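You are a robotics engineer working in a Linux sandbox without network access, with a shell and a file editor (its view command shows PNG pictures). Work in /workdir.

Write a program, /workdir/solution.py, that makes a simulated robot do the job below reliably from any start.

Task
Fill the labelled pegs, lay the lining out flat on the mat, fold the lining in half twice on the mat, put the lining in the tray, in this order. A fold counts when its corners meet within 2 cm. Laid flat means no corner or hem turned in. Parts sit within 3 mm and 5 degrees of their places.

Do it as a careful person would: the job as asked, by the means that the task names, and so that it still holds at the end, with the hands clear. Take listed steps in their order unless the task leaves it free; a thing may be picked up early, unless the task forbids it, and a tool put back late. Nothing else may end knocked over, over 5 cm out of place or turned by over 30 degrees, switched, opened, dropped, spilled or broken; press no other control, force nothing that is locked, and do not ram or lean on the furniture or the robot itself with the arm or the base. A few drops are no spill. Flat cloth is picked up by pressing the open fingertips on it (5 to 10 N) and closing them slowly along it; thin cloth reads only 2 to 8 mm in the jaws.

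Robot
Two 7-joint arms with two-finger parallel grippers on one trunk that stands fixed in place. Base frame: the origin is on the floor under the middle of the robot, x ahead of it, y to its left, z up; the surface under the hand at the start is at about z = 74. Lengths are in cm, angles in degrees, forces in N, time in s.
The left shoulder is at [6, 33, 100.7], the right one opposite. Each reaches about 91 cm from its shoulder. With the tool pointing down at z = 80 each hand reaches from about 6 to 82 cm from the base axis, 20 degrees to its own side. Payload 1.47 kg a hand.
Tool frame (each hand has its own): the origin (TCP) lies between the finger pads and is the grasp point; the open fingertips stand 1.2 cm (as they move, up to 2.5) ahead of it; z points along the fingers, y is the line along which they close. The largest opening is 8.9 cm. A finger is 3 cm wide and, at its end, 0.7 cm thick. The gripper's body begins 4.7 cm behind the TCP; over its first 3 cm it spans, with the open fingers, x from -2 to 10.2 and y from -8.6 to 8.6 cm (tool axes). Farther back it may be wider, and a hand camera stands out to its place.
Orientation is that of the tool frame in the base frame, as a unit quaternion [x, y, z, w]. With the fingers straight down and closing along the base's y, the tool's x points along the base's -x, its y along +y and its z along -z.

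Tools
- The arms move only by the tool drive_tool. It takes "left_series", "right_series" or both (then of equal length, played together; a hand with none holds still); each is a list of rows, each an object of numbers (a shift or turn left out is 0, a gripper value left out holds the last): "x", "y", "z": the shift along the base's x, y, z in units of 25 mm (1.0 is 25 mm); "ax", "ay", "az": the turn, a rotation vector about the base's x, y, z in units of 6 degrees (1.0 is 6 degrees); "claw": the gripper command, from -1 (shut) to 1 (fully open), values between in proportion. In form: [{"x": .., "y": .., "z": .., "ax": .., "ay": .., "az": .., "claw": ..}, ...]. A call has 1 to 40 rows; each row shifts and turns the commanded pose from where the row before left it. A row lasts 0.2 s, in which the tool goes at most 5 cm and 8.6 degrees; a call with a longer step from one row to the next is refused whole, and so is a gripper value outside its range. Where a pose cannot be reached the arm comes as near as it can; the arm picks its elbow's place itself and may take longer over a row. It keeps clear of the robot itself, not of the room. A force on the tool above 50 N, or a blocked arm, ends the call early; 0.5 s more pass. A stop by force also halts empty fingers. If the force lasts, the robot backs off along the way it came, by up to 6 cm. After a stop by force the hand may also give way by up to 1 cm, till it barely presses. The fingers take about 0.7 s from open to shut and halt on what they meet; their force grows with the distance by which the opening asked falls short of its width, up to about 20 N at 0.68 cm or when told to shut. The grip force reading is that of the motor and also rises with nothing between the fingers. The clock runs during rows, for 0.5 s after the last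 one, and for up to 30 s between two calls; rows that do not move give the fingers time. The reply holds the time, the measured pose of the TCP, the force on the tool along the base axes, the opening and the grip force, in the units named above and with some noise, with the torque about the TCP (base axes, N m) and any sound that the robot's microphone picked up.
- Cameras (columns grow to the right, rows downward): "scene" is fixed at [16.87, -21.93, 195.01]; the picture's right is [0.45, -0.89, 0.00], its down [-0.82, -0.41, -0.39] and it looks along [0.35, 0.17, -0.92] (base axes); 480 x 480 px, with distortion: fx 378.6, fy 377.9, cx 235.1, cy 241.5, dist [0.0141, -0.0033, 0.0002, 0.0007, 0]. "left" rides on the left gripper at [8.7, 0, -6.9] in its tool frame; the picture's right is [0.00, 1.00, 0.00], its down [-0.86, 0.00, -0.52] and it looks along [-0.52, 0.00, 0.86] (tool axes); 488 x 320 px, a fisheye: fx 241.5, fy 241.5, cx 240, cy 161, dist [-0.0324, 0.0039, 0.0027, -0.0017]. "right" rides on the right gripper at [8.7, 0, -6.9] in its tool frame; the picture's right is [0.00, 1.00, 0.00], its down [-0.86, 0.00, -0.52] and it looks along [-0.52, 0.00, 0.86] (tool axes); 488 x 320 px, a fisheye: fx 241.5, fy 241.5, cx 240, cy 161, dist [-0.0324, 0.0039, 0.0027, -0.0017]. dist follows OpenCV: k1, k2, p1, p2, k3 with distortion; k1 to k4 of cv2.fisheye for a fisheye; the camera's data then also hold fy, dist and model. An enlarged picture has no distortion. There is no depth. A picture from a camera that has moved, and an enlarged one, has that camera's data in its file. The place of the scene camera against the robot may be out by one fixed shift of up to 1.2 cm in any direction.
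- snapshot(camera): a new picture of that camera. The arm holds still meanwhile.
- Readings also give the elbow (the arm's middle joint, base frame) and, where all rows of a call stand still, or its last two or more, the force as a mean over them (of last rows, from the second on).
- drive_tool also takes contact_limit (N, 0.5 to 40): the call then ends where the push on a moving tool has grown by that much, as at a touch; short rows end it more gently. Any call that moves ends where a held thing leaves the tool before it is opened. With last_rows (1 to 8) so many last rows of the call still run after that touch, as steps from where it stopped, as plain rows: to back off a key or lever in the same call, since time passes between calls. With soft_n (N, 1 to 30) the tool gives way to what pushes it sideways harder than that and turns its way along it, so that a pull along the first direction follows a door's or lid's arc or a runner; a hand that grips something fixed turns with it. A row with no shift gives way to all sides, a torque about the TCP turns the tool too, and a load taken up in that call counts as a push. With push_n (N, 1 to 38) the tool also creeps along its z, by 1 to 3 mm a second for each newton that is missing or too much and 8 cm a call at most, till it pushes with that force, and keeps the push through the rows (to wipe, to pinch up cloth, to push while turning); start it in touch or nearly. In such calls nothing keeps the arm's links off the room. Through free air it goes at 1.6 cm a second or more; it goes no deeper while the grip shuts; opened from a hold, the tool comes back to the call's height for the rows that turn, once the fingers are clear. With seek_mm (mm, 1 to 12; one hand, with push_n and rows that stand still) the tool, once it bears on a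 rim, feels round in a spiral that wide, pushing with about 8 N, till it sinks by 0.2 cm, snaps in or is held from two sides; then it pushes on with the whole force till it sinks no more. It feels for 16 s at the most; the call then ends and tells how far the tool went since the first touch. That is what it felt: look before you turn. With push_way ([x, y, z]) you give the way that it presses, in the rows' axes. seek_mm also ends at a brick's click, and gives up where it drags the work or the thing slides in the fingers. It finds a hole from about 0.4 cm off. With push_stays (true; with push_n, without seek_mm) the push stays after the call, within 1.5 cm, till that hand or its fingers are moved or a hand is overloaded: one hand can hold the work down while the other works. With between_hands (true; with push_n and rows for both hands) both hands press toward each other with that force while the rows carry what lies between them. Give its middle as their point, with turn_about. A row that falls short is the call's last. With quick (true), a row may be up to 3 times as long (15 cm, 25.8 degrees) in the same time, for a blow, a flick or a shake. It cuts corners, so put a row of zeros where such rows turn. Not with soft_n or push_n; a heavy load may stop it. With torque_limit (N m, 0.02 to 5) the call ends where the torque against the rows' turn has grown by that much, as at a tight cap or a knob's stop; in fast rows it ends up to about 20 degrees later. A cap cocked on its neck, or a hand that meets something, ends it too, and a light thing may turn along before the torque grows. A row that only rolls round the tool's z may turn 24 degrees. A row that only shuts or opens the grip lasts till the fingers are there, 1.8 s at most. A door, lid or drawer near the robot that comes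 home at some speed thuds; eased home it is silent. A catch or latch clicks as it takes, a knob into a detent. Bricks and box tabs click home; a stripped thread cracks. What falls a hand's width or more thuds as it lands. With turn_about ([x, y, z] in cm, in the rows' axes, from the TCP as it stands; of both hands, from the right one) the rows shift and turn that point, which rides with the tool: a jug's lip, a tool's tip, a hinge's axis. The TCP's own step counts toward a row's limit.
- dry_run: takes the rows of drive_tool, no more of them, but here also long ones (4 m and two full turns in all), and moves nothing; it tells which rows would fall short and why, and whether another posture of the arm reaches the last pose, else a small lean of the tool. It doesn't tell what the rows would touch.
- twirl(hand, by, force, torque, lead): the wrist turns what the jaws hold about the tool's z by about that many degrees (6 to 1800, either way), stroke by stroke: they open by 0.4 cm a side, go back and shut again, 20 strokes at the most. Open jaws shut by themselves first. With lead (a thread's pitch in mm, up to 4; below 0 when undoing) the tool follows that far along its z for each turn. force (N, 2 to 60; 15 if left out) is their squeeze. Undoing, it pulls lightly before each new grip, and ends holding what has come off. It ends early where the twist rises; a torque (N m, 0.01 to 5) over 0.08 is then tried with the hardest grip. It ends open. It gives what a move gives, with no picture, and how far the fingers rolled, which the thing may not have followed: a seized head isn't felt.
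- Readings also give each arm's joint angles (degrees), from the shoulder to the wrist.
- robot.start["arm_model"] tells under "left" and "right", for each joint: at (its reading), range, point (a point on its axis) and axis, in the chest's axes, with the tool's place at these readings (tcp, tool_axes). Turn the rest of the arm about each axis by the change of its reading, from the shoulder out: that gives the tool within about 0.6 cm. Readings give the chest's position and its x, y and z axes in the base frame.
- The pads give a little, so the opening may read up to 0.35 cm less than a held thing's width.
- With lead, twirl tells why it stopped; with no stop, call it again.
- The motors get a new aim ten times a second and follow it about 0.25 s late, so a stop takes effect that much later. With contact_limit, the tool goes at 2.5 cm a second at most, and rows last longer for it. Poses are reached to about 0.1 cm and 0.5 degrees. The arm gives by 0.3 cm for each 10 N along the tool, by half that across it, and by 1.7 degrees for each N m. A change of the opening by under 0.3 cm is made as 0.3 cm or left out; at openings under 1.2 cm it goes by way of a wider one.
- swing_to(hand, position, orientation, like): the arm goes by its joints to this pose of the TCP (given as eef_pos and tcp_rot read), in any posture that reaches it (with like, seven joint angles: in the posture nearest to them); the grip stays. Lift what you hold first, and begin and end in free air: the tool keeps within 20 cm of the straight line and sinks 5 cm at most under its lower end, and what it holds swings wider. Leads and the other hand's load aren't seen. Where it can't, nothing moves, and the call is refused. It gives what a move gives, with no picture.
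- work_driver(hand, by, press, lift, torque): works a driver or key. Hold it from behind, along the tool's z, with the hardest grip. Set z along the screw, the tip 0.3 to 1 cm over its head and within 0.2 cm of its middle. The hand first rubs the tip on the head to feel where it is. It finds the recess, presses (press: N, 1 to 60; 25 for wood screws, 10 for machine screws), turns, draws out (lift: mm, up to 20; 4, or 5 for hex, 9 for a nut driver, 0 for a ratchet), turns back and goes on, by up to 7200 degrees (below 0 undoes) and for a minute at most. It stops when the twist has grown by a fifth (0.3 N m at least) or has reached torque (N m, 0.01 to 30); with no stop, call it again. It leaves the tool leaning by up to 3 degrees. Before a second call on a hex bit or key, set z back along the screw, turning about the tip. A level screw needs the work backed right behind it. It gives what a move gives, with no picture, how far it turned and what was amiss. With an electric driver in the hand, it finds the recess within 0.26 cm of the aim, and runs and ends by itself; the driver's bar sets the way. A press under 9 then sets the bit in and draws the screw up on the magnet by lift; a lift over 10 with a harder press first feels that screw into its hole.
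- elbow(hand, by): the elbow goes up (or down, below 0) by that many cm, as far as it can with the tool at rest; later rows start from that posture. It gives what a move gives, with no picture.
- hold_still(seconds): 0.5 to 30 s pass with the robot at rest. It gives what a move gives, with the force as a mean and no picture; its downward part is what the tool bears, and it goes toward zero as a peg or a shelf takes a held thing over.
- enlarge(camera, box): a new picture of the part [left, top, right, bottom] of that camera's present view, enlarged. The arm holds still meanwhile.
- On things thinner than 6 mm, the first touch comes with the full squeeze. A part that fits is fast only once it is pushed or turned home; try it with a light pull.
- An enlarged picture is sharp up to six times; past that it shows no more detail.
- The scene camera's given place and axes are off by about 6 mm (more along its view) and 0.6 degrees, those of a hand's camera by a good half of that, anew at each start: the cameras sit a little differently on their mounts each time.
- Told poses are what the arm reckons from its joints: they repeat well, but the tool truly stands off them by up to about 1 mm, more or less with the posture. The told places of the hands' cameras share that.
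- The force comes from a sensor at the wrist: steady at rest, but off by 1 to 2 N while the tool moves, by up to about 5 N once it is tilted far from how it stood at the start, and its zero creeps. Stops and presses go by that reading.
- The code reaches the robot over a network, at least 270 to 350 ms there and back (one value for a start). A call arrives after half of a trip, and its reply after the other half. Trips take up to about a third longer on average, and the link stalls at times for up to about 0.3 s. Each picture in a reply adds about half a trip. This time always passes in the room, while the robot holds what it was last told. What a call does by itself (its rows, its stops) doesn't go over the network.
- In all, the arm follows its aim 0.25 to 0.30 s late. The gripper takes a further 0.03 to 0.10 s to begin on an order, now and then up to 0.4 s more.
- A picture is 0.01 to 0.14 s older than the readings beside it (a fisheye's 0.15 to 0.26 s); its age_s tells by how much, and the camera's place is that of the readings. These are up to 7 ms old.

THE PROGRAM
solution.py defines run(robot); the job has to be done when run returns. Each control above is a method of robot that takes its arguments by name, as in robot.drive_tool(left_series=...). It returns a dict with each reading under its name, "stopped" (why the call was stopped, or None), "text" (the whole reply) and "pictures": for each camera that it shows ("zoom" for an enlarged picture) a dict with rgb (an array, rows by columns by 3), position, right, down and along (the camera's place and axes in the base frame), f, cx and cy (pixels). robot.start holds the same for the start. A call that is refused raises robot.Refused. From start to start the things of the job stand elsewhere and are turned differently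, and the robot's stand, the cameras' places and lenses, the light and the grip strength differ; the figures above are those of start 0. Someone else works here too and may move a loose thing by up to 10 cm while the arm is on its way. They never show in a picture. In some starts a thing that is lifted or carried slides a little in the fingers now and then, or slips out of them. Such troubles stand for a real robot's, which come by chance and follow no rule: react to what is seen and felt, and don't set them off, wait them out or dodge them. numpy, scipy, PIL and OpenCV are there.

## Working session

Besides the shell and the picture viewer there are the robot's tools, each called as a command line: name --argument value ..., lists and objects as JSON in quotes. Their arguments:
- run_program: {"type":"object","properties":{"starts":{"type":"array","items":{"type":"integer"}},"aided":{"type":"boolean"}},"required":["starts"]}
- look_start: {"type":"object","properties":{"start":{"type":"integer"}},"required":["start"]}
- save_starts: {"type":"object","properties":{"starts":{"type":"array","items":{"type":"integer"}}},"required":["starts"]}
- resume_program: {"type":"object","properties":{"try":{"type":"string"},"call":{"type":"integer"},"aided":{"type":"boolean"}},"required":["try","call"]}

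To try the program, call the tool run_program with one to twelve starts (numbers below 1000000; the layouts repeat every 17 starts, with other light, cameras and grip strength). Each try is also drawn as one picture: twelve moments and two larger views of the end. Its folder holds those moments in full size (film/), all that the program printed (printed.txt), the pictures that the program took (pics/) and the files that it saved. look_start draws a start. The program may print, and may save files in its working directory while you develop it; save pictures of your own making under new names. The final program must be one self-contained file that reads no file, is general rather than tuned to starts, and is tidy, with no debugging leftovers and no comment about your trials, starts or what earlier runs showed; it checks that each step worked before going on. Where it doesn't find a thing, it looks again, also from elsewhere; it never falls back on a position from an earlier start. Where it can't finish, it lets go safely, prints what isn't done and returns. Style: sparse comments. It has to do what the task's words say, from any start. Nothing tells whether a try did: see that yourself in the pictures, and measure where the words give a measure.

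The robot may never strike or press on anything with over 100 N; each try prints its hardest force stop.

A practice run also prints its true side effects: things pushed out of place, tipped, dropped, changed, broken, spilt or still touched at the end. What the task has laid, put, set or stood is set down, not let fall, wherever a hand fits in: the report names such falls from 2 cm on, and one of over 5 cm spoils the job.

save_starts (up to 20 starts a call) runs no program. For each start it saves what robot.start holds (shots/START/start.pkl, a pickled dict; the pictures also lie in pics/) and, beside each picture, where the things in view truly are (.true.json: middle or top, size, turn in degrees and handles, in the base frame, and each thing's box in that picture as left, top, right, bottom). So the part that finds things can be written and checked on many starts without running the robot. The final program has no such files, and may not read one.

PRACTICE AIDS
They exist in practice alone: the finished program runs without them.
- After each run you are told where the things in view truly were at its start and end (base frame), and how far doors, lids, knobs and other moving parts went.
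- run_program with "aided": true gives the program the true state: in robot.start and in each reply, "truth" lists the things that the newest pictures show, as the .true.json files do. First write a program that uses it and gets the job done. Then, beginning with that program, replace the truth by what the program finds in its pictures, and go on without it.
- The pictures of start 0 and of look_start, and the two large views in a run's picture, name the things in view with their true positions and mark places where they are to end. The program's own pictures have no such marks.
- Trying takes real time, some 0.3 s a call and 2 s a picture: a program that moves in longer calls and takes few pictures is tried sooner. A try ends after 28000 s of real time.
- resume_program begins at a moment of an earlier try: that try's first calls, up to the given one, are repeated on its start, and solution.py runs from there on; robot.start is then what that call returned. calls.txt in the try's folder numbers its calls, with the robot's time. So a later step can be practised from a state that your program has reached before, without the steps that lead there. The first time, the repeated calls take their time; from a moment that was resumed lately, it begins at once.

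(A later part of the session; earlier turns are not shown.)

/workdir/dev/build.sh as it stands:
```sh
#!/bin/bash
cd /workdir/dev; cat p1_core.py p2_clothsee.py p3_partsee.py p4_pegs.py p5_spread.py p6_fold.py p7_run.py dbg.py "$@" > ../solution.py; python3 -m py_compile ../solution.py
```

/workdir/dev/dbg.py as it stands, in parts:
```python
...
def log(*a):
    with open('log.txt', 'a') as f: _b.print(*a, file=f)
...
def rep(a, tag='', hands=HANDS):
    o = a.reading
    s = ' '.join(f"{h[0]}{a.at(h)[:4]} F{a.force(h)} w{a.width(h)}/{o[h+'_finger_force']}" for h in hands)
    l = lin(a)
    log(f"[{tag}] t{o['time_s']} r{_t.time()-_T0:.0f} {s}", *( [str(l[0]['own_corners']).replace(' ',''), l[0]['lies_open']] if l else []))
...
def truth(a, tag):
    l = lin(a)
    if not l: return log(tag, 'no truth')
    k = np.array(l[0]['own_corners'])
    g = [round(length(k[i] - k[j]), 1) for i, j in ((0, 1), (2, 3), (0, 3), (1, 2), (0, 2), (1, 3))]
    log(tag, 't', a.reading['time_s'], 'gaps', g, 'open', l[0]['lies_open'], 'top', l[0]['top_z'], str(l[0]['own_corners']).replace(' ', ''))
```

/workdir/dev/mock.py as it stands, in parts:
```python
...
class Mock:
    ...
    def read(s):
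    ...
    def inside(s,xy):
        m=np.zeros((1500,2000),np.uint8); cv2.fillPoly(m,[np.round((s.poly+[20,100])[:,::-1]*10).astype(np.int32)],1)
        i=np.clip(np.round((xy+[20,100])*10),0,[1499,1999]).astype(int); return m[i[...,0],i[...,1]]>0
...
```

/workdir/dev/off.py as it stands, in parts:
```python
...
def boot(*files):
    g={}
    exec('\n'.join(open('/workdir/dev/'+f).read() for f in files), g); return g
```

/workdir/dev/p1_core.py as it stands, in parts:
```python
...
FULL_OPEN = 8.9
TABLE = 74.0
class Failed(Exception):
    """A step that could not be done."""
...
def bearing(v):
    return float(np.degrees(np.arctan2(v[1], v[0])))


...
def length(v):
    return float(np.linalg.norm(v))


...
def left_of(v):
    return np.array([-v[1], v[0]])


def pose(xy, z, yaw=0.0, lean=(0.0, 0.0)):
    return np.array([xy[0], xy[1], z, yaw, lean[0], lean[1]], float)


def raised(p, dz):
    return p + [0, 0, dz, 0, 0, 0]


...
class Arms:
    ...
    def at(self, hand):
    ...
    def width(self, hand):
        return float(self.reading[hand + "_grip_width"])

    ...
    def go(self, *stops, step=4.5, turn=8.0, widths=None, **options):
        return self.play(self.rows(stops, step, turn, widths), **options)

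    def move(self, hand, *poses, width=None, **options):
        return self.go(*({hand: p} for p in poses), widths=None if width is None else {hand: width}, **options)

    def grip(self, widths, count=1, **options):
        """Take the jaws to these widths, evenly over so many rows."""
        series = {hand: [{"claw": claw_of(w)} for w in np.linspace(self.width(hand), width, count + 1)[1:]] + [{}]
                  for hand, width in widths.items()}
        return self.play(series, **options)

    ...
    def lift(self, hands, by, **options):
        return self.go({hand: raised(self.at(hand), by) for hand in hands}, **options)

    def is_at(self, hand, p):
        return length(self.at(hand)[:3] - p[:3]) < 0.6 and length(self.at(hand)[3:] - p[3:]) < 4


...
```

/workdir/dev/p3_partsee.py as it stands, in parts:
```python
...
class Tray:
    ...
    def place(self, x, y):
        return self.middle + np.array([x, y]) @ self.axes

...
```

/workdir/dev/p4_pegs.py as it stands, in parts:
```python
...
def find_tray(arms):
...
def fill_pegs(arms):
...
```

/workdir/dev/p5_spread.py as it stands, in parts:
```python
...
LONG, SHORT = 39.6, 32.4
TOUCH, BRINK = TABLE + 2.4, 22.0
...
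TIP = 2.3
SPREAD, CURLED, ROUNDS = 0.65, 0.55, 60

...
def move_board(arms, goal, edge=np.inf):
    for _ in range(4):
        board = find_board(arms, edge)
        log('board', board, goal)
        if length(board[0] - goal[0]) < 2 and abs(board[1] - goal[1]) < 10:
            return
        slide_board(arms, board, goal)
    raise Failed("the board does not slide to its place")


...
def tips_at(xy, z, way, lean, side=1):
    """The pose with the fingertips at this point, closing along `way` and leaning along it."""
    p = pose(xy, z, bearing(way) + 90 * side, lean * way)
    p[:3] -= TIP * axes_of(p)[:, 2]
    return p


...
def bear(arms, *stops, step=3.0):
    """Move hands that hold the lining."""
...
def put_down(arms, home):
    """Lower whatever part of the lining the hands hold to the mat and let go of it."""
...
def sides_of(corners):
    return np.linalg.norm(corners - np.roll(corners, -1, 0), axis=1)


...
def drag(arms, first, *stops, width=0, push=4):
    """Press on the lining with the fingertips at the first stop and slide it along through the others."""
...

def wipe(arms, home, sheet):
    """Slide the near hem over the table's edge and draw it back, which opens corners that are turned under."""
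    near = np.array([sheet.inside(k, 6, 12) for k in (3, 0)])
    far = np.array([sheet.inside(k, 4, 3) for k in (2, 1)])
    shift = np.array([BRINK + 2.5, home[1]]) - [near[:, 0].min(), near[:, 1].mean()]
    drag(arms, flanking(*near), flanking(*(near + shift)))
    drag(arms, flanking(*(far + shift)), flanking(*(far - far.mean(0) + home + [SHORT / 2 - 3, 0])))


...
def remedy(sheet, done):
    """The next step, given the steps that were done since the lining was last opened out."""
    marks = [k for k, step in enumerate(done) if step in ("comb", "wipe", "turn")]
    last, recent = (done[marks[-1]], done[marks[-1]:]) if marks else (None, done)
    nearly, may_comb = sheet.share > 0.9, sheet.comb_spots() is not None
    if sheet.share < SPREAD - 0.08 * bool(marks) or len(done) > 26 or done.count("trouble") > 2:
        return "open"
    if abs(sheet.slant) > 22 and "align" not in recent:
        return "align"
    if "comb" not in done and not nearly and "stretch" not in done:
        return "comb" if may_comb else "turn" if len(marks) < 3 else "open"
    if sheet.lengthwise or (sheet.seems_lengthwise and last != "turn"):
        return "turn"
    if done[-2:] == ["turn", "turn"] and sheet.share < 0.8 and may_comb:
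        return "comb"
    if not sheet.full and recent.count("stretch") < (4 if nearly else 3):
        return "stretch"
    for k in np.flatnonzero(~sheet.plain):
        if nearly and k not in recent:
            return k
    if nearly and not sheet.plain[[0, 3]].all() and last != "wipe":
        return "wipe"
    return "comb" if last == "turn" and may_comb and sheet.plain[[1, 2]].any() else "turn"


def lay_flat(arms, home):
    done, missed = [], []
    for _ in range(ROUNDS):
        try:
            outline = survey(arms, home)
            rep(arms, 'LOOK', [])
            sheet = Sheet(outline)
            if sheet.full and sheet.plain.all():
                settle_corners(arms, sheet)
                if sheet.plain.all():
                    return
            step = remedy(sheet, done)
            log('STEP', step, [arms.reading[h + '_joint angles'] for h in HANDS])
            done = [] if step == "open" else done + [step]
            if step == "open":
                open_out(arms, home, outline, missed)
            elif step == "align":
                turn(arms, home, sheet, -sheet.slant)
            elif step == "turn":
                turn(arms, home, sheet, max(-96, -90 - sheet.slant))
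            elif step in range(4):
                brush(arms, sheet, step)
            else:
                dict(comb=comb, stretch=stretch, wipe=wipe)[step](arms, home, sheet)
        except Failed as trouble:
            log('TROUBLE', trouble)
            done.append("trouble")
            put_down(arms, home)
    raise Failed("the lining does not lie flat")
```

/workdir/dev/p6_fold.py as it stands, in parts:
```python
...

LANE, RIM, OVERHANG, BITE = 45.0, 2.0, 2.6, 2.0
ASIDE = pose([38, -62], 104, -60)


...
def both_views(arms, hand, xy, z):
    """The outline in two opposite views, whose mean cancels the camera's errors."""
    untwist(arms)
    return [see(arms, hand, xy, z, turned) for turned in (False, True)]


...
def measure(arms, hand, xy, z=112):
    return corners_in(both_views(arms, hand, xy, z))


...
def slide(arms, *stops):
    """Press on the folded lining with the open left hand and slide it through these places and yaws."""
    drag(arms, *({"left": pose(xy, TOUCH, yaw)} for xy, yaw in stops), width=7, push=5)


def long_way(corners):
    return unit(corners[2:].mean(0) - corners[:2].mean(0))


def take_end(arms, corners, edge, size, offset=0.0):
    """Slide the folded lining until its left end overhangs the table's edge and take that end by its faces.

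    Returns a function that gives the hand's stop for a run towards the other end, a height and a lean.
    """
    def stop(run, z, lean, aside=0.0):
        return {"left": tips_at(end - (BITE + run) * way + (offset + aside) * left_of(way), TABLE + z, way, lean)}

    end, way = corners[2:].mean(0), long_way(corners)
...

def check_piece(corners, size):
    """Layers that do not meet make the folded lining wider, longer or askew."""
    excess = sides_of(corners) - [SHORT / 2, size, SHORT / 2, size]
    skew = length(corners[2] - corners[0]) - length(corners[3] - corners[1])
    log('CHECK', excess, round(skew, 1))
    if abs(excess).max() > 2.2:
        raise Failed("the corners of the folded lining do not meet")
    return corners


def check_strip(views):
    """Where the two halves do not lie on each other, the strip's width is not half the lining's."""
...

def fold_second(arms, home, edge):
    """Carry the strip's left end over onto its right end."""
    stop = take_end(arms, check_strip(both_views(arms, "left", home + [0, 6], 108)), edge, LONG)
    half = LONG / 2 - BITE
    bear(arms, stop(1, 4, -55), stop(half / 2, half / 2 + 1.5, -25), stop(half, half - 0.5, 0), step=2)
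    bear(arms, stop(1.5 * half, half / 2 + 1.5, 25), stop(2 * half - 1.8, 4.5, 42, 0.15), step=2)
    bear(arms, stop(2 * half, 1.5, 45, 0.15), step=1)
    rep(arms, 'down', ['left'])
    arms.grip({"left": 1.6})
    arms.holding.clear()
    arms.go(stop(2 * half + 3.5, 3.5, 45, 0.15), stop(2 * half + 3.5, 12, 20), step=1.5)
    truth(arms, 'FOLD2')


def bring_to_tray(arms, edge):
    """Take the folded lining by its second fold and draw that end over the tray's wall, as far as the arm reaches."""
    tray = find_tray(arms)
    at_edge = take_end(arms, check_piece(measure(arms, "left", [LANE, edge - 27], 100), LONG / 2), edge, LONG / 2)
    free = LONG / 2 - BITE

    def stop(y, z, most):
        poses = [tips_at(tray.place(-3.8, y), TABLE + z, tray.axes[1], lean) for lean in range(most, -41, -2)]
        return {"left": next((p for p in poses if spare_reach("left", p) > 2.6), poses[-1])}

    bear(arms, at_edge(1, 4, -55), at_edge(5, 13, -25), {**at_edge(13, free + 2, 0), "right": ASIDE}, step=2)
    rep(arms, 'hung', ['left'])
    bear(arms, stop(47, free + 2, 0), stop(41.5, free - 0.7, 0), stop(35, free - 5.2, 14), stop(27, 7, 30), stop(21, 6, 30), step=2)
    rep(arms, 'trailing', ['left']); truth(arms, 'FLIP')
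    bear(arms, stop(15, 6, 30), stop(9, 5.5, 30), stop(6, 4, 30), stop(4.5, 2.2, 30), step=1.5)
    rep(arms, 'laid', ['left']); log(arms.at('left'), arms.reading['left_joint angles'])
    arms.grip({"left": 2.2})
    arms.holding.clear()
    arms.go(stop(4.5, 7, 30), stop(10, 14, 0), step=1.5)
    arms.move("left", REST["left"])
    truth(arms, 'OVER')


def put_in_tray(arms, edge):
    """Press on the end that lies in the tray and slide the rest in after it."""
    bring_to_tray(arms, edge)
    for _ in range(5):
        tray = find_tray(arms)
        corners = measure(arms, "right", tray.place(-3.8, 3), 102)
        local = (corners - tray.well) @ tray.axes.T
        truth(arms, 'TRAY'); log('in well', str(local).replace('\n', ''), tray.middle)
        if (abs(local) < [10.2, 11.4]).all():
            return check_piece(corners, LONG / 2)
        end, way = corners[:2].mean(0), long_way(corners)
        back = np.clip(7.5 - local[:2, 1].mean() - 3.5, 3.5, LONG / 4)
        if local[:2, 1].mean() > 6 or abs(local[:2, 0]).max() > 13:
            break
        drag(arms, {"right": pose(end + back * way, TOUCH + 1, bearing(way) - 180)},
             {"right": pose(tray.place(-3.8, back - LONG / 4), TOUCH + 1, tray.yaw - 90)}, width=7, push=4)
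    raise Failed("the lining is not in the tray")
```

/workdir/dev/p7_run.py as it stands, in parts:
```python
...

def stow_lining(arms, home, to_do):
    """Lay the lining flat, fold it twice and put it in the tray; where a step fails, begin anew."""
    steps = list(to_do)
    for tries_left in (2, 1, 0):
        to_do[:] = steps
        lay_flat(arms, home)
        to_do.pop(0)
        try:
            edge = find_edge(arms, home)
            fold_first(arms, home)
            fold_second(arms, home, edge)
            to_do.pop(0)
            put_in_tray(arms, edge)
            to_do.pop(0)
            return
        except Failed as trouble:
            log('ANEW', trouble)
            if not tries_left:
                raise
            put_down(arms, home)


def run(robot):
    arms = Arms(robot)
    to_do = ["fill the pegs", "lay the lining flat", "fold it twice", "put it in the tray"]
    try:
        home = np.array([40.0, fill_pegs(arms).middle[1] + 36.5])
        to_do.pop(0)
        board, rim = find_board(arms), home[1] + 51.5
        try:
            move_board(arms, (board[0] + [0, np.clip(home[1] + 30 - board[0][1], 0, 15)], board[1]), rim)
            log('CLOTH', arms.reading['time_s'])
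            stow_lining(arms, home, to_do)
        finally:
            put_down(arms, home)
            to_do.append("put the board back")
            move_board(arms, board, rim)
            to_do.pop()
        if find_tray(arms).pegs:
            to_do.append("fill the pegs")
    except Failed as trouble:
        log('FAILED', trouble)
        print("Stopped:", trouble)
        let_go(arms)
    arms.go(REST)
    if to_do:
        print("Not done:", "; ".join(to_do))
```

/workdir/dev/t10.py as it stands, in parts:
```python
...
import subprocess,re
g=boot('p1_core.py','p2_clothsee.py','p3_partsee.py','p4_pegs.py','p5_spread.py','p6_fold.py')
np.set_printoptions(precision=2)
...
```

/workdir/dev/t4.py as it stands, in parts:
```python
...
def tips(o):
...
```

```bash
cd /workdir/dev; cp p6_fold.py old7_p6.py; cp p5_spread.py old7_p5.py; python3 - <<'EOF'
s=open('p6_fold.py').read()
s=s.replace('''LANE, RIM, OVERHANG, BITE = 45.0, 2.0, 2.6, 2.0
''','''LANE, RIM, OVERHANG, BITE = 45.0, 2.0, 2.6, 2.0
WITHIN_REACH = -14.0
''')
a=s.index('def take_end'); b=s.index('def check_piece')
s=s[:a]+'''def roll_flat(arms, end, way):
    """Draw a fold that stands too thick back from the table's edge and roll it flat; return its new place."""
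    slide(arms, (end - 9 * way, 180), (end - 16 * way, 180))
    slide(arms, (end - 8 * way, 270), (end - 11 * way, 270))
    truth(arms, 'ROLLED')
    return end - 10 * way


def take_end(arms, corners, edge, size, layers, offset=0.0):
    """Slide the folded lining until its left end overhangs the table's edge and take that end by its faces.

    Returns a function that gives the hand's stop for a run towards the other end, a height and a lean.
    """
    def stop(run, z, lean, aside=0.0):
        return {"left": tips_at(end - (BITE + run) * way + (offset + aside) * left_of(way), TABLE + z, way, lean)}

    end, way = corners[2:].mean(0), long_way(corners)
    for _ in range(5):
        start = end - (OVERHANG + 6.5) * way
        slide(arms, (start, bearing(way) + 90), ([LANE, min(start[1] + 6, edge - 6.5)], 180), ([LANE, edge - 6.5], 180))
        corners = measure(arms, "left", [LANE, edge + OVERHANG - size + 4], 106)
        way = long_way(corners)
        end = corners[:2].mean(0) + size * way
        log('piece', str(corners).replace('\\n', ''), sides_of(corners), 'end', end); truth(arms, 'SLIDE')
        if abs(end[1] - edge - OVERHANG) > 0.7 or abs(bearing(way) - 90) > 4:
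            continue
        arms.go(stop(-5, 10, -30), stop(-5, 0, -75), widths={"left": 4.4})
        arms.go(stop(-2.5, -0.4, -75), stop(0, -0.1, -75), step=0.6, contact_limit=4)
        arms.grip({"left": 0}, 4)
        rep(arms, 'faces', ['left'])
        thickness = arms.width("left")
        if 0.1 * layers < thickness < 1:
            arms.holding = {"left": 0}
            return stop
        arms.grip({"left": 4.4})
        arms.go(stop(-5, 0, -75), stop(-5, 10, -30))
        if thickness >= 1:
            end = roll_flat(arms, end, way)
    raise Failed("the end of the folded lining cannot be taken")


'''+s[b:]
a=s.index('def fold_second')
s=s[:a]+'''def fold_second(arms, home, edge):
    """Carry the strip's left end over onto its right end, held nearer to the loose corners, which would droop."""
    stop = take_end(arms, check_strip(both_views(arms, "left", home + [0, 6], 108)), edge, LONG, 2, 1.8)
    half = LONG / 2 - BITE + 0.1
    bear(arms, stop(1, 4, -55), stop(half / 2, half / 2 + 1.5, -25), stop(half, half - 0.5, 0), step=2)
    rep(arms, 'upright', ['left'])
    bear(arms, stop(1.5 * half, half / 2 + 1.5, 25), stop(2 * half - 1.8, 4.5, 42, 0.15), step=2)
    bear(arms, stop(2 * half, 1.5, 45, 0.15), step=1)
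    rep(arms, 'down', ['left'])
    arms.grip({"left": 1.6})
    arms.holding.clear()
    arms.go(stop(2 * half + 3.5, 3.5, 45, 0.15), stop(2 * half + 3.5, 12, 20), step=1.5)
    truth(arms, 'FOLD2')


# ---------------------------------------------------------------- putting the lining in the tray

def push_tray(arms, goal):
    """Push the tray sideways to this place with the open right hand."""
    for _ in range(4):
        tray = find_tray(arms)
        log('tray at', tray.middle, round(tray.yaw, 1), 'goal', goal, [(t['middle'], t.get('turn')) for t in arms.reading.get('truth', []) if t['name'] == 'tray' and 'middle' in t])
        if abs(tray.middle[1] - goal[1]) < 1.5:
            return tray
        side = np.sign(goal[1] - tray.middle[1])
        start, end, clear = (pose(middle + [2.7, -side * (14 + gap)], TABLE + 2.2, -180 - 90 * side)
                             for middle, gap in ((tray.middle, 2.5), (goal, 0), (goal, 1.5)))
        arms.move("right", raised(start, 14), raised(start, 4), width=FULL_OPEN)
        arms.move("right", start, step=0.5, contact_limit=4)
        if arms.is_at("right", start):
            arms.move("right", end, clear, step=0.5, contact_limit=12)
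        rep(arms, 'pushed', ['right'])
        arms.lift(["right"], 14)
    raise Failed("the tray does not slide")


def lay_in_well(arms, at_edge, tray):
    """Let the lining hang by its second fold, draw its loose end over the tray's wall and lay it in the well."""
    def stop(y, z, lean):
        return {"left": tips_at(tray.place(-4.3, y), TABLE + z, tray.axes[1], lean)}

    free = LONG / 2 - BITE
    bear(arms, at_edge(1, 4, -55), at_edge(5, 13, -25), {**at_edge(13, free + 3, 0), "right": ASIDE}, step=2)
    rep(arms, 'hung', ['left'])
    bear(arms, stop(20, free + 7, 0), stop(-17.5, free + 7, -25), stop(-17.5, free + 1.4, -20), step=2.5)
    rep(arms, 'outside', ['left'])
    bear(arms, stop(-9, free + 0.6, -20), stop(-5, free - 1.6, -20), stop(0, free - 6, -22), step=1.5)
    rep(arms, 'trailing', ['left'])
    bear(arms, stop(5.5, 6, -35), stop(8.4, 2, -35), step=1.2)
    rep(arms, 'laid', ['left'])
    arms.grip({"left": 2})
    arms.holding.clear()
    arms.go(stop(10.1, 5.5, -35), stop(11, 14, -10), step=1.5)
    truth(arms, 'LAID')


def put_in_tray(arms, home, edge, place):
    """Bring the tray within the left hand's reach, lay the lining in it and push it back to its place."""
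    corners = check_piece(measure(arms, "left", [LANE, edge - 27], 100), LONG / 2)
    try:
        push_tray(arms, np.array([place[0] - 1.5, WITHIN_REACH]))
        tray = find_tray(arms)
        lay_in_well(arms, take_end(arms, corners, edge, LONG / 2, 4), tray)
    finally:
        put_down(arms, home)
        tray = push_tray(arms, place)
    corners = measure(arms, "right", tray.well, 100)
    truth(arms, 'TRAY'); log('in well', str((corners - tray.well) @ tray.axes.T).replace('\\n', ''))
    if (abs((check_piece(corners, LONG / 2) - tray.well) @ tray.axes.T) > [11.2, 12.5]).any():
        raise Failed("the lining is not in the tray")
'''
s=s.replace('''        push_tray(arms, np.array([place[0] - 1.5, WITHIN_REACH]))
        tray = find_tray(arms)
''','''        tray = push_tray(arms, np.array([place[0] - 1.5, WITHIN_REACH]))
''')
open('p6_fold.py','w').write(s)

s=open('p7_run.py').read()
s=s.replace('def stow_lining(arms, home, to_do):','def stow_lining(arms, home, place, to_do):').replace('put_in_tray(arms, edge)','put_in_tray(arms, home, edge, place)')
s=s.replace('''        home = np.array([40.0, fill_pegs(arms).middle[1] + 36.5])
''','''        place = fill_pegs(arms).middle
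        home = np.array([40.0, place[1] + 36.5])
''').replace('stow_lining(arms, home, to_do)','stow_lining(arms, home, place, to_do)')
s=s.replace('''move_board(arms, (board[0] + [0, np.clip(home[1] + 30 - board[0][1], 0, 15)], board[1]), rim)''','''move_board(arms, (np.array([min(board[0][0], 29.5), max(board[0][1], home[1] + 30)]), 90), rim)''')
open('p7_run.py','w').write(s)

s=open('p5_spread.py').read()
s=s.replace("abs(board[1] - goal[1]) < 10:","abs(board[1] - goal[1]) < 6:")
s=s.replace('''def wipe(arms''','''def widen(arms, home, sheet):
    """Press near both ends of the far hem and draw them apart, which pulls its pleats out."""
    ends = sheet.points[[2, 1]]
    spots = ends + [sheet.inside(k, 2.5, 2.5) - sheet.tips[k] for k in (2, 1)]
    apart = spots - ends + [ends[:, 0].mean(), home[1]] + np.outer([1, -1], [0, SHORT / 2 + 0.5])
    drag(arms, *({"left": pose(left, TOUCH, 10), "right": pose(right, TOUCH, -20)} for left, right in (spots, apart)))


def wipe(arms''')
s=s.replace('''        return "comb" if may_comb else "turn" if len(marks) < 3 else "open"
''','''        may_widen = 20 < length(sheet.points[2] - sheet.points[1]) < SHORT - 1 and "widen" not in recent
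        return "comb" if may_comb else "widen" if may_widen else "turn" if len(marks) < 3 else "open"
''').replace("dict(comb=comb, stretch=stretch, wipe=wipe)","dict(comb=comb, stretch=stretch, widen=widen, wipe=wipe)")
s=s.replace("SPREAD, CURLED, ROUNDS = 0.65, 0.55, 60","SPREAD, CURLED, ROUNDS = 0.65, 0.45, 60")
open('p5_spread.py','w').write(s)
EOF
grep -h "^board" ../runs/07[23]_start*/log.txt | awk 'NR%1==0' | sed -E 's/array//g; s/np.float64//g' | cut -c1-110 | awk 'NR<=60' | awk '{$1=""; print}' | sort | uniq | awk 'NR%3==0'
cat > t13.py <<'EOF'
import sys; sys.path.insert(0,'/workdir/dev')
from mock import *
g=boot('p1_core.py','p2_clothsee.py','p3_partsee.py','p4_pegs.py','p5_spread.py','p6_fold.py')
g.update(log=lambda *a: print('    ',*a) if '-v' in sys.argv else None, rep=lambda a,tag='',hands=None: print('   ',tag,[(a.at(h).round(1).tolist(), round(g['spare_reach'](h,a.at(h)),1)) for h in (hands or [])]) if '-v' in sys.argv else None, truth=lambda *a:None, short=lambda c:'')
SQ=g['SQUARE']; home=np.array([40,-5.5])
def rect(c,a,b,ang=0): return c+(SQ*[a/2,b/2])@[g['heading'](ang),g['heading'](ang+90)]
def test(name,poly,f):
    m=Mock(g,poly); a=g['Arms'](m)
    try: f(a); print(name,'ok',round(m.t))
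    except g['Failed'] as e: print(name,'Failed:',e,round(m.t))
    except Exception: print(name,'CRASH'); traceback.print_exc()
def sh(a): return g['Sheet'](g['survey'](a,home))
test('widen',rect(home,36,26),lambda a:g['widen'](a,home,sh(a)))
q=rect(np.array([45,46+2.6-9.9]),16.2,19.8)
test('push',q,lambda a:g['push_tray'](a,np.array([40,-14])))
def f(a):
    t=g['find_tray'](a); t.middle=np.array([40,-14.])
    g['lay_in_well'](a,g['take_end'](a,q,46,19.8,4),t)
test('lay',q,f)
test('roll',q,lambda a:g['roll_flat'](a,np.array([45,48.6]),np.array([0,1.])))
test('tray',q,lambda a:g['put_in_tray'](a,home,46,np.array([41.5,-42])))
test('fold2',rect(np.array([45,46+2.6-19.8]),16.2,39.6),lambda a:g['fold_second'](a,home,46))
EOF
python3 t13.py -v 2>&1 | cut -c1-200 | awk '!s[$0]++'
```

```text
 (([28.6, 23.9]), 77.22876739501953) (([28.4, 24. ]), 77.3913803100586)
 (([28.8, 24.7]), 92.72630858421326) (([29.3, 24.7]), 93.30186772346497)
 (([29.1, 35.2]), 90.0) (([29.7, 34.8]), 90.0)
 (([29.5, 24.2]), 84.8055648803711) (([29.7, 24.5]), 85.08343505859375)
 (([29.7, 14.6]), 85.60128021240234) (([29.7, 14.4]), 85.08343505859375)
 (([29.8, 34.2]), 90.0) (([29.9, 23.3]), 90.0)
 (([30. , 24.3]), 90.0) (([30., 34.]), 90.0)
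 (([30.1, 24.3]), 90.0) (([30. , 24.2]), 90.0)
 (([30.2, 13.8]), 90.0) (([30. , 23.9]), 89.25594329833984)
 (([30.2, 15.3]), 89.10482788085938) (([30. , 14.8]), 88.87671661376953)
 (([30.3, 19.6]), 91.78990876674652) (([30.3, 30.1]), 91.70982086658478)
 (([30.4, 14.2]), 90.0) (([30.3, 14.1]), 90.0)
 (([30.4, 24. ]), 90.0) (([30. , 23.9]), 89.25594329833984)
 (([30.5, 24. ]), 90.0) (([30. , 24.3]), 88.87671661376953)
 (([30.5, 24.4]), 90.0) (([30.3, 23.9]), 90.0)
 (([30.5, 24.6]), 93.27050042152405) (([30.9, 10.7]), 93.6913914680481)
 (([30.6, 34.2]), 90.0) (([30.3, 34.2]), 90.0)
 (([30.7, 29.9]), 92.48955488204956) (([30.3, 30.2]), 91.8476175069809)
 (([30.8, 34.2]), 90.8184506893158) (([30.3, 23.9]), 90.0)
 (([30.9, 29.8]), 92.63243865966797) (([30.3, 19.5]), 91.70982086658478)
       share 0.704 lack [-3.1  14.04 -3.11 13.82] skew 0.0 hem 0.2 spread ['+0.3/88/0.05', '+0.3/89/0.05', '+0.3/89/0.05', '+0.3/88/0.05'] 0
    dragged [([55.4, 8.7, 76.9, 10.0, -0.0, -0.0], 17.2), ([55.4, -19.7, 76.9, -20.0, -0.0, 0.0], 21.1)]
widen ok 11
     tray at [ 41.33 -41.64] 0.0 goal [ 40 -14] []
    pushed [([42.7, -29.5, 76.2, -270.0, 0.0, -0.0], 35.3)]
    pushed [([42.7, -29.5, 76.2, -270.0, -0.0, -0.0], 35.3)]
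push Failed: the tray does not slide 129
    dragged [([45.0, 39.5, 76.9, 180.0, -0.0, -0.0], 32.6)]
     piece [[36.89 28.89] [53.01 28.79] [53.17 48.51] [36.95 48.51]] [16.12 19.72 16.22 19.62] end [45.06 48.64]
    faces [([45.1, 48.9, 74.5, 179.7, -0.4, -75.0], 11.5)]
    hung [([45.0, 33.6, 97.1, 179.7, -0.0, -0.0], 26.8)]
    outside [([35.7, -30.7, 95.4, 180.0, -0.0, -20.0], 7.0)]
    trailing [([35.7, -13.1, 87.9, 180.0, -0.0, -22.0], 23.7)]
    laid [([35.7, -4.3, 77.9, 180.0, -0.0, -35.0], 33.7)]
lay ok 54
    dragged [([45.0, 32.6, 76.9, 180.0, -0.0, -0.0], 33.2)]
    dragged [([45.0, 37.6, 76.9, 270.0, 0.0, -0.0], 32.9)]
roll ok 22
     CHECK [-0.04 -0.17 -0.12 -0.1 ] 0.0
     tray at [ 41.33 -41.64] 0.0 goal [ 40. -14.] []
     tray at [ 41.33 -41.64] 0.0 goal [ 41.5 -42. ] []
tray Failed: the tray does not slide 149
     WIDTHS [16.28, 16.29, 16.27]
     CHECK [-0.03 -0.22 -0.06 -0.23] -0.1
    dragged [([45.0, 39.5, 76.9, 180.0, -0.0, 0.0], 32.6)]
     piece [[36.93  9.  ] [53.06  8.99] [53.14 48.5 ] [36.87 48.51]] [16.13 39.51 16.28 39.51] end [45.  48.6]
    faces [([43.2, 48.8, 74.5, 180.0, -0.0, -75.0], 12.8)]
    upright [([43.2, 28.7, 93.7, 180.0, -0.0, -0.0], 29.9)]
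    down [([43.0, 9.2, 77.1, 180.0, 0.0, 45.0], 15.5)]
fold2 ok 49
```

```bash
cd /workdir/dev; ls -la; wc -l p*.py dbg.py; cat build.sh; cat e41.py
```

```text
total 604
drwxr-xr-x 2 agent agent  4096 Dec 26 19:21 .
drwxr-xr-x 9 agent agent  4096 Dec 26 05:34 ..
-rw-r--r-- 1 agent agent  3442 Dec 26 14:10 _v.py
-rw-r--r-- 1 agent agent  3312 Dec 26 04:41 base0.py
-rwxr-xr-x 1 agent agent   185 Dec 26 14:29 build.sh
-rw-r--r-- 1 agent agent   748 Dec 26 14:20 cornerstat.py
-rw-r--r-- 1 agent agent  1449 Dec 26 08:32 dbg.py
-rw-r--r-- 1 agent agent   832 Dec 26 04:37 e1.py
-rw-r--r-- 1 agent agent   390 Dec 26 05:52 e10.py
-rw-r--r-- 1 agent agent  1029 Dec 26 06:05 e11.py
-rw-r--r-- 1 agent agent  1346 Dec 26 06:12 e12.py
-rw-r--r-- 1 agent agent   712 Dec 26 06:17 e13.py
-rw-r--r-- 1 agent agent   907 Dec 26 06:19 e14.py
-rw-r--r-- 1 agent agent   843 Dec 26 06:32 e15.py
-rw-r--r-- 1 agent agent  1472 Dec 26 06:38 e16.py
-rw-r--r-- 1 agent agent  1013 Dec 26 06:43 e17.py
-rw-r--r-- 1 agent agent  1382 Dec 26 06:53 e18.py
-rw-r--r-- 1 agent agent  1336 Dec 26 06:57 e19.py
-rw-r--r-- 1 agent agent   909 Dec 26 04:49 e2.py
-rw-r--r-- 1 agent agent  1319 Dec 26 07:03 e20.py
-rw-r--r-- 1 agent agent  1751 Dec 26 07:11 e21.py
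-rw-r--r-- 1 agent agent  2552 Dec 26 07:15 e22.py
-rw-r--r-- 1 agent agent   950 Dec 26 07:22 e23.py
-rw-r--r-- 1 agent agent  1229 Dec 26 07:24 e24.py
-rw-r--r-- 1 agent agent   764 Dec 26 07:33 e25.py
-rw-r--r-- 1 agent agent   170 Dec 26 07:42 e26.py
-rw-r--r-- 1 agent agent   963 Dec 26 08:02 e27.py
-rw-r--r-- 1 agent agent   649 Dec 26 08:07 e28.py
-rw-r--r-- 1 agent agent   663 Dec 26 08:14 e29.py
-rw-r--r-- 1 agent agent  4595 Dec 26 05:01 e3.py
-rw-r--r-- 1 agent agent   522 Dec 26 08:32 e30.py
-rw-r--r-- 1 agent agent   366 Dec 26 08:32 e31.py
-rw-r--r-- 1 agent agent   435 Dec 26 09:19 e32.py
-rw-r--r-- 1 agent agent   365 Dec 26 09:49 e33.py
-rw-r--r-- 1 agent agent   377 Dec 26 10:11 e34.py
-rw-r--r-- 1 agent agent   328 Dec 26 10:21 e35.py
-rw-r--r-- 1 agent agent  2713 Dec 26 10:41 e36.py
-rw-r--r-- 1 agent agent   656 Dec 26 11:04 e37.py
-rw-r--r-- 1 agent agent  3388 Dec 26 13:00 e38.py
-rw-r--r-- 1 agent agent  3432 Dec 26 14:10 e39.py
-rw-r--r-- 1 agent agent   725 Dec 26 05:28 e4.py
-rw-r--r-- 1 agent agent   903 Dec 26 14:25 e40.py
-rw-r--r-- 1 agent agent   395 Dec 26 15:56 e41.py
-rw-r--r-- 1 agent agent  1785 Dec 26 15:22 e42.py
-rw-r--r-- 1 agent agent  1793 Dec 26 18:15 e43.py
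-rw-r--r-- 1 agent agent   685 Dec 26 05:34 e5.py
-rw-r--r-- 1 agent agent   943 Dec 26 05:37 e6.py
-rw-r--r-- 1 agent agent   785 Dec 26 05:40 e7.py
-rw-r--r-- 1 agent agent  1376 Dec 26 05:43 e8.py
-rw-r--r-- 1 agent agent  1492 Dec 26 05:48 e9.py
-rwxr-xr-x 1 agent agent   194 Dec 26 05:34 last.sh
-rw-r--r-- 1 agent agent  3866 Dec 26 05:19 lib3.py
-rw-r--r-- 1 agent agent  2263 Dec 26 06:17 lib5.py
-rw-r--r-- 1 agent agent  2852 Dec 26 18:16 mock.py
-rw-r--r-- 1 agent agent   721 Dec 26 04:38 mont.py
-rw-r--r-- 1 agent agent   629 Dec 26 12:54 mont2.py
-rw-r--r-- 1 agent agent   410 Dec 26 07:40 off.py
-rw-r--r-- 1 agent agent 15481 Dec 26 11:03 old2_p5.py
-rw-r--r-- 1 agent agent  7077 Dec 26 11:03 old2_p6.py
-rw-r--r-- 1 agent agent 19211 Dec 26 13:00 old3_p5.py
-rw-r--r-- 1 agent agent  6265 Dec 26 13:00 old3_p6.py
-rw-r--r-- 1 agent agent 24627 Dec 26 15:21 old4_p5.py
-rw-r--r-- 1 agent agent  7257 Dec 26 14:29 old4_p6.py
-rw-r--r-- 1 agent agent 24958 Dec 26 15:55 old5_p5.py
-rw-r--r-- 1 agent agent  7452 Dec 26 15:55 old5_p6.py
-rw-r--r-- 1 agent agent 24958 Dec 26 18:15 old6_p5.py
-rw-r--r-- 1 agent agent  8040 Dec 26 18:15 old6_p6.py
-rw-r--r-- 1 agent agent 26175 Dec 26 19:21 old7_p5.py
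-rw-r--r-- 1 agent agent  7985 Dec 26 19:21 old7_p6.py
-rw-r--r-- 1 agent agent  6938 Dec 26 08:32 old_p5.py
-rw-r--r-- 1 agent agent  4715 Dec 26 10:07 old_p6.py
-rw-r--r-- 1 agent agent   632 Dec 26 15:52 opens.py
-rw-r--r-- 1 agent agent  9077 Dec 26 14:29 p1_core.py
-rw-r--r-- 1 agent agent  6040 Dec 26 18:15 p2_clothsee.py
-rw-r--r-- 1 agent agent  6937 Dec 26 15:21 p3_partsee.py
-rw-r--r-- 1 agent agent 10702 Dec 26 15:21 p4_pegs.py
-rw-r--r-- 1 agent agent 26773 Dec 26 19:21 p5_spread.py
-rw-r--r-- 1 agent agent  9072 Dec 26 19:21 p6_fold.py
-rw-r--r-- 1 agent agent  1712 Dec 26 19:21 p7_run.py
-rw-r--r-- 1 agent agent   841 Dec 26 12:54 picat.py
-rw-r--r-- 1 agent agent  1025 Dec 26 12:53 steps.py
-rwxr-xr-x 1 agent agent   462 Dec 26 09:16 sum.sh
-rw-r--r-- 1 agent agent  1205 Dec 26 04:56 t1.py
-rw-r--r-- 1 agent agent   993 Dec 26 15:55 t10.py
-rw-r--r-- 1 agent agent   986 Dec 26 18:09 t11.py
-rw-r--r-- 1 agent agent   943 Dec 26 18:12 t12.py
-rw-r--r-- 1 agent agent  1404 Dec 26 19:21 t13.py
-rw-r--r-- 1 agent agent  1181 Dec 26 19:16 t14.py
-rw-r--r-- 1 agent agent  1069 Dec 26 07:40 t2.py
-rw-r--r-- 1 agent agent   874 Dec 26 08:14 t3.py
-rw-r--r-- 1 agent agent  2196 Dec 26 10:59 t4.py
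-rw-r--r-- 1 agent agent   689 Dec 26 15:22 t5.py
-rw-r--r-- 1 agent agent  1717 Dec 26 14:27 t6.py
-rw-r--r-- 1 agent agent   432 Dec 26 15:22 t7.py
-rw-r--r-- 1 agent agent  1734 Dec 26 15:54 t8.py
-rw-r--r-- 1 agent agent   943 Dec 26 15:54 t9.py
-rwxr-xr-x 1 agent agent   167 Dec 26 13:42 var.sh
  233 p1_core.py
  112 p2_clothsee.py
  134 p3_partsee.py
  232 p4_pegs.py
  538 p5_spread.py
  195 p6_fold.py
   52 p7_run.py
   12 picat.py
   29 dbg.py
 1537 total
#!/bin/bash
cd /workdir/dev; cat p1_core.py p2_clothsee.py p3_partsee.py p4_pegs.py p5_spread.py p6_fold.py p7_run.py dbg.py "$@" > ../solution.py; python3 -m py_compile ../solution.py
class _Late(Exception): pass
_survey = survey
def survey(arms, home):
    if arms.reading['time_s'] > 2500: raise _Late()
    return _survey(arms, home)
_run = run
def run(robot):
    try:
        _run(robot)
    except _Late:
        print('LATE')
    except Exception:
        import traceback; log(traceback.format_exc()); print(traceback.format_exc()[-600:])
    print(round(_t.time()-_T0))
```

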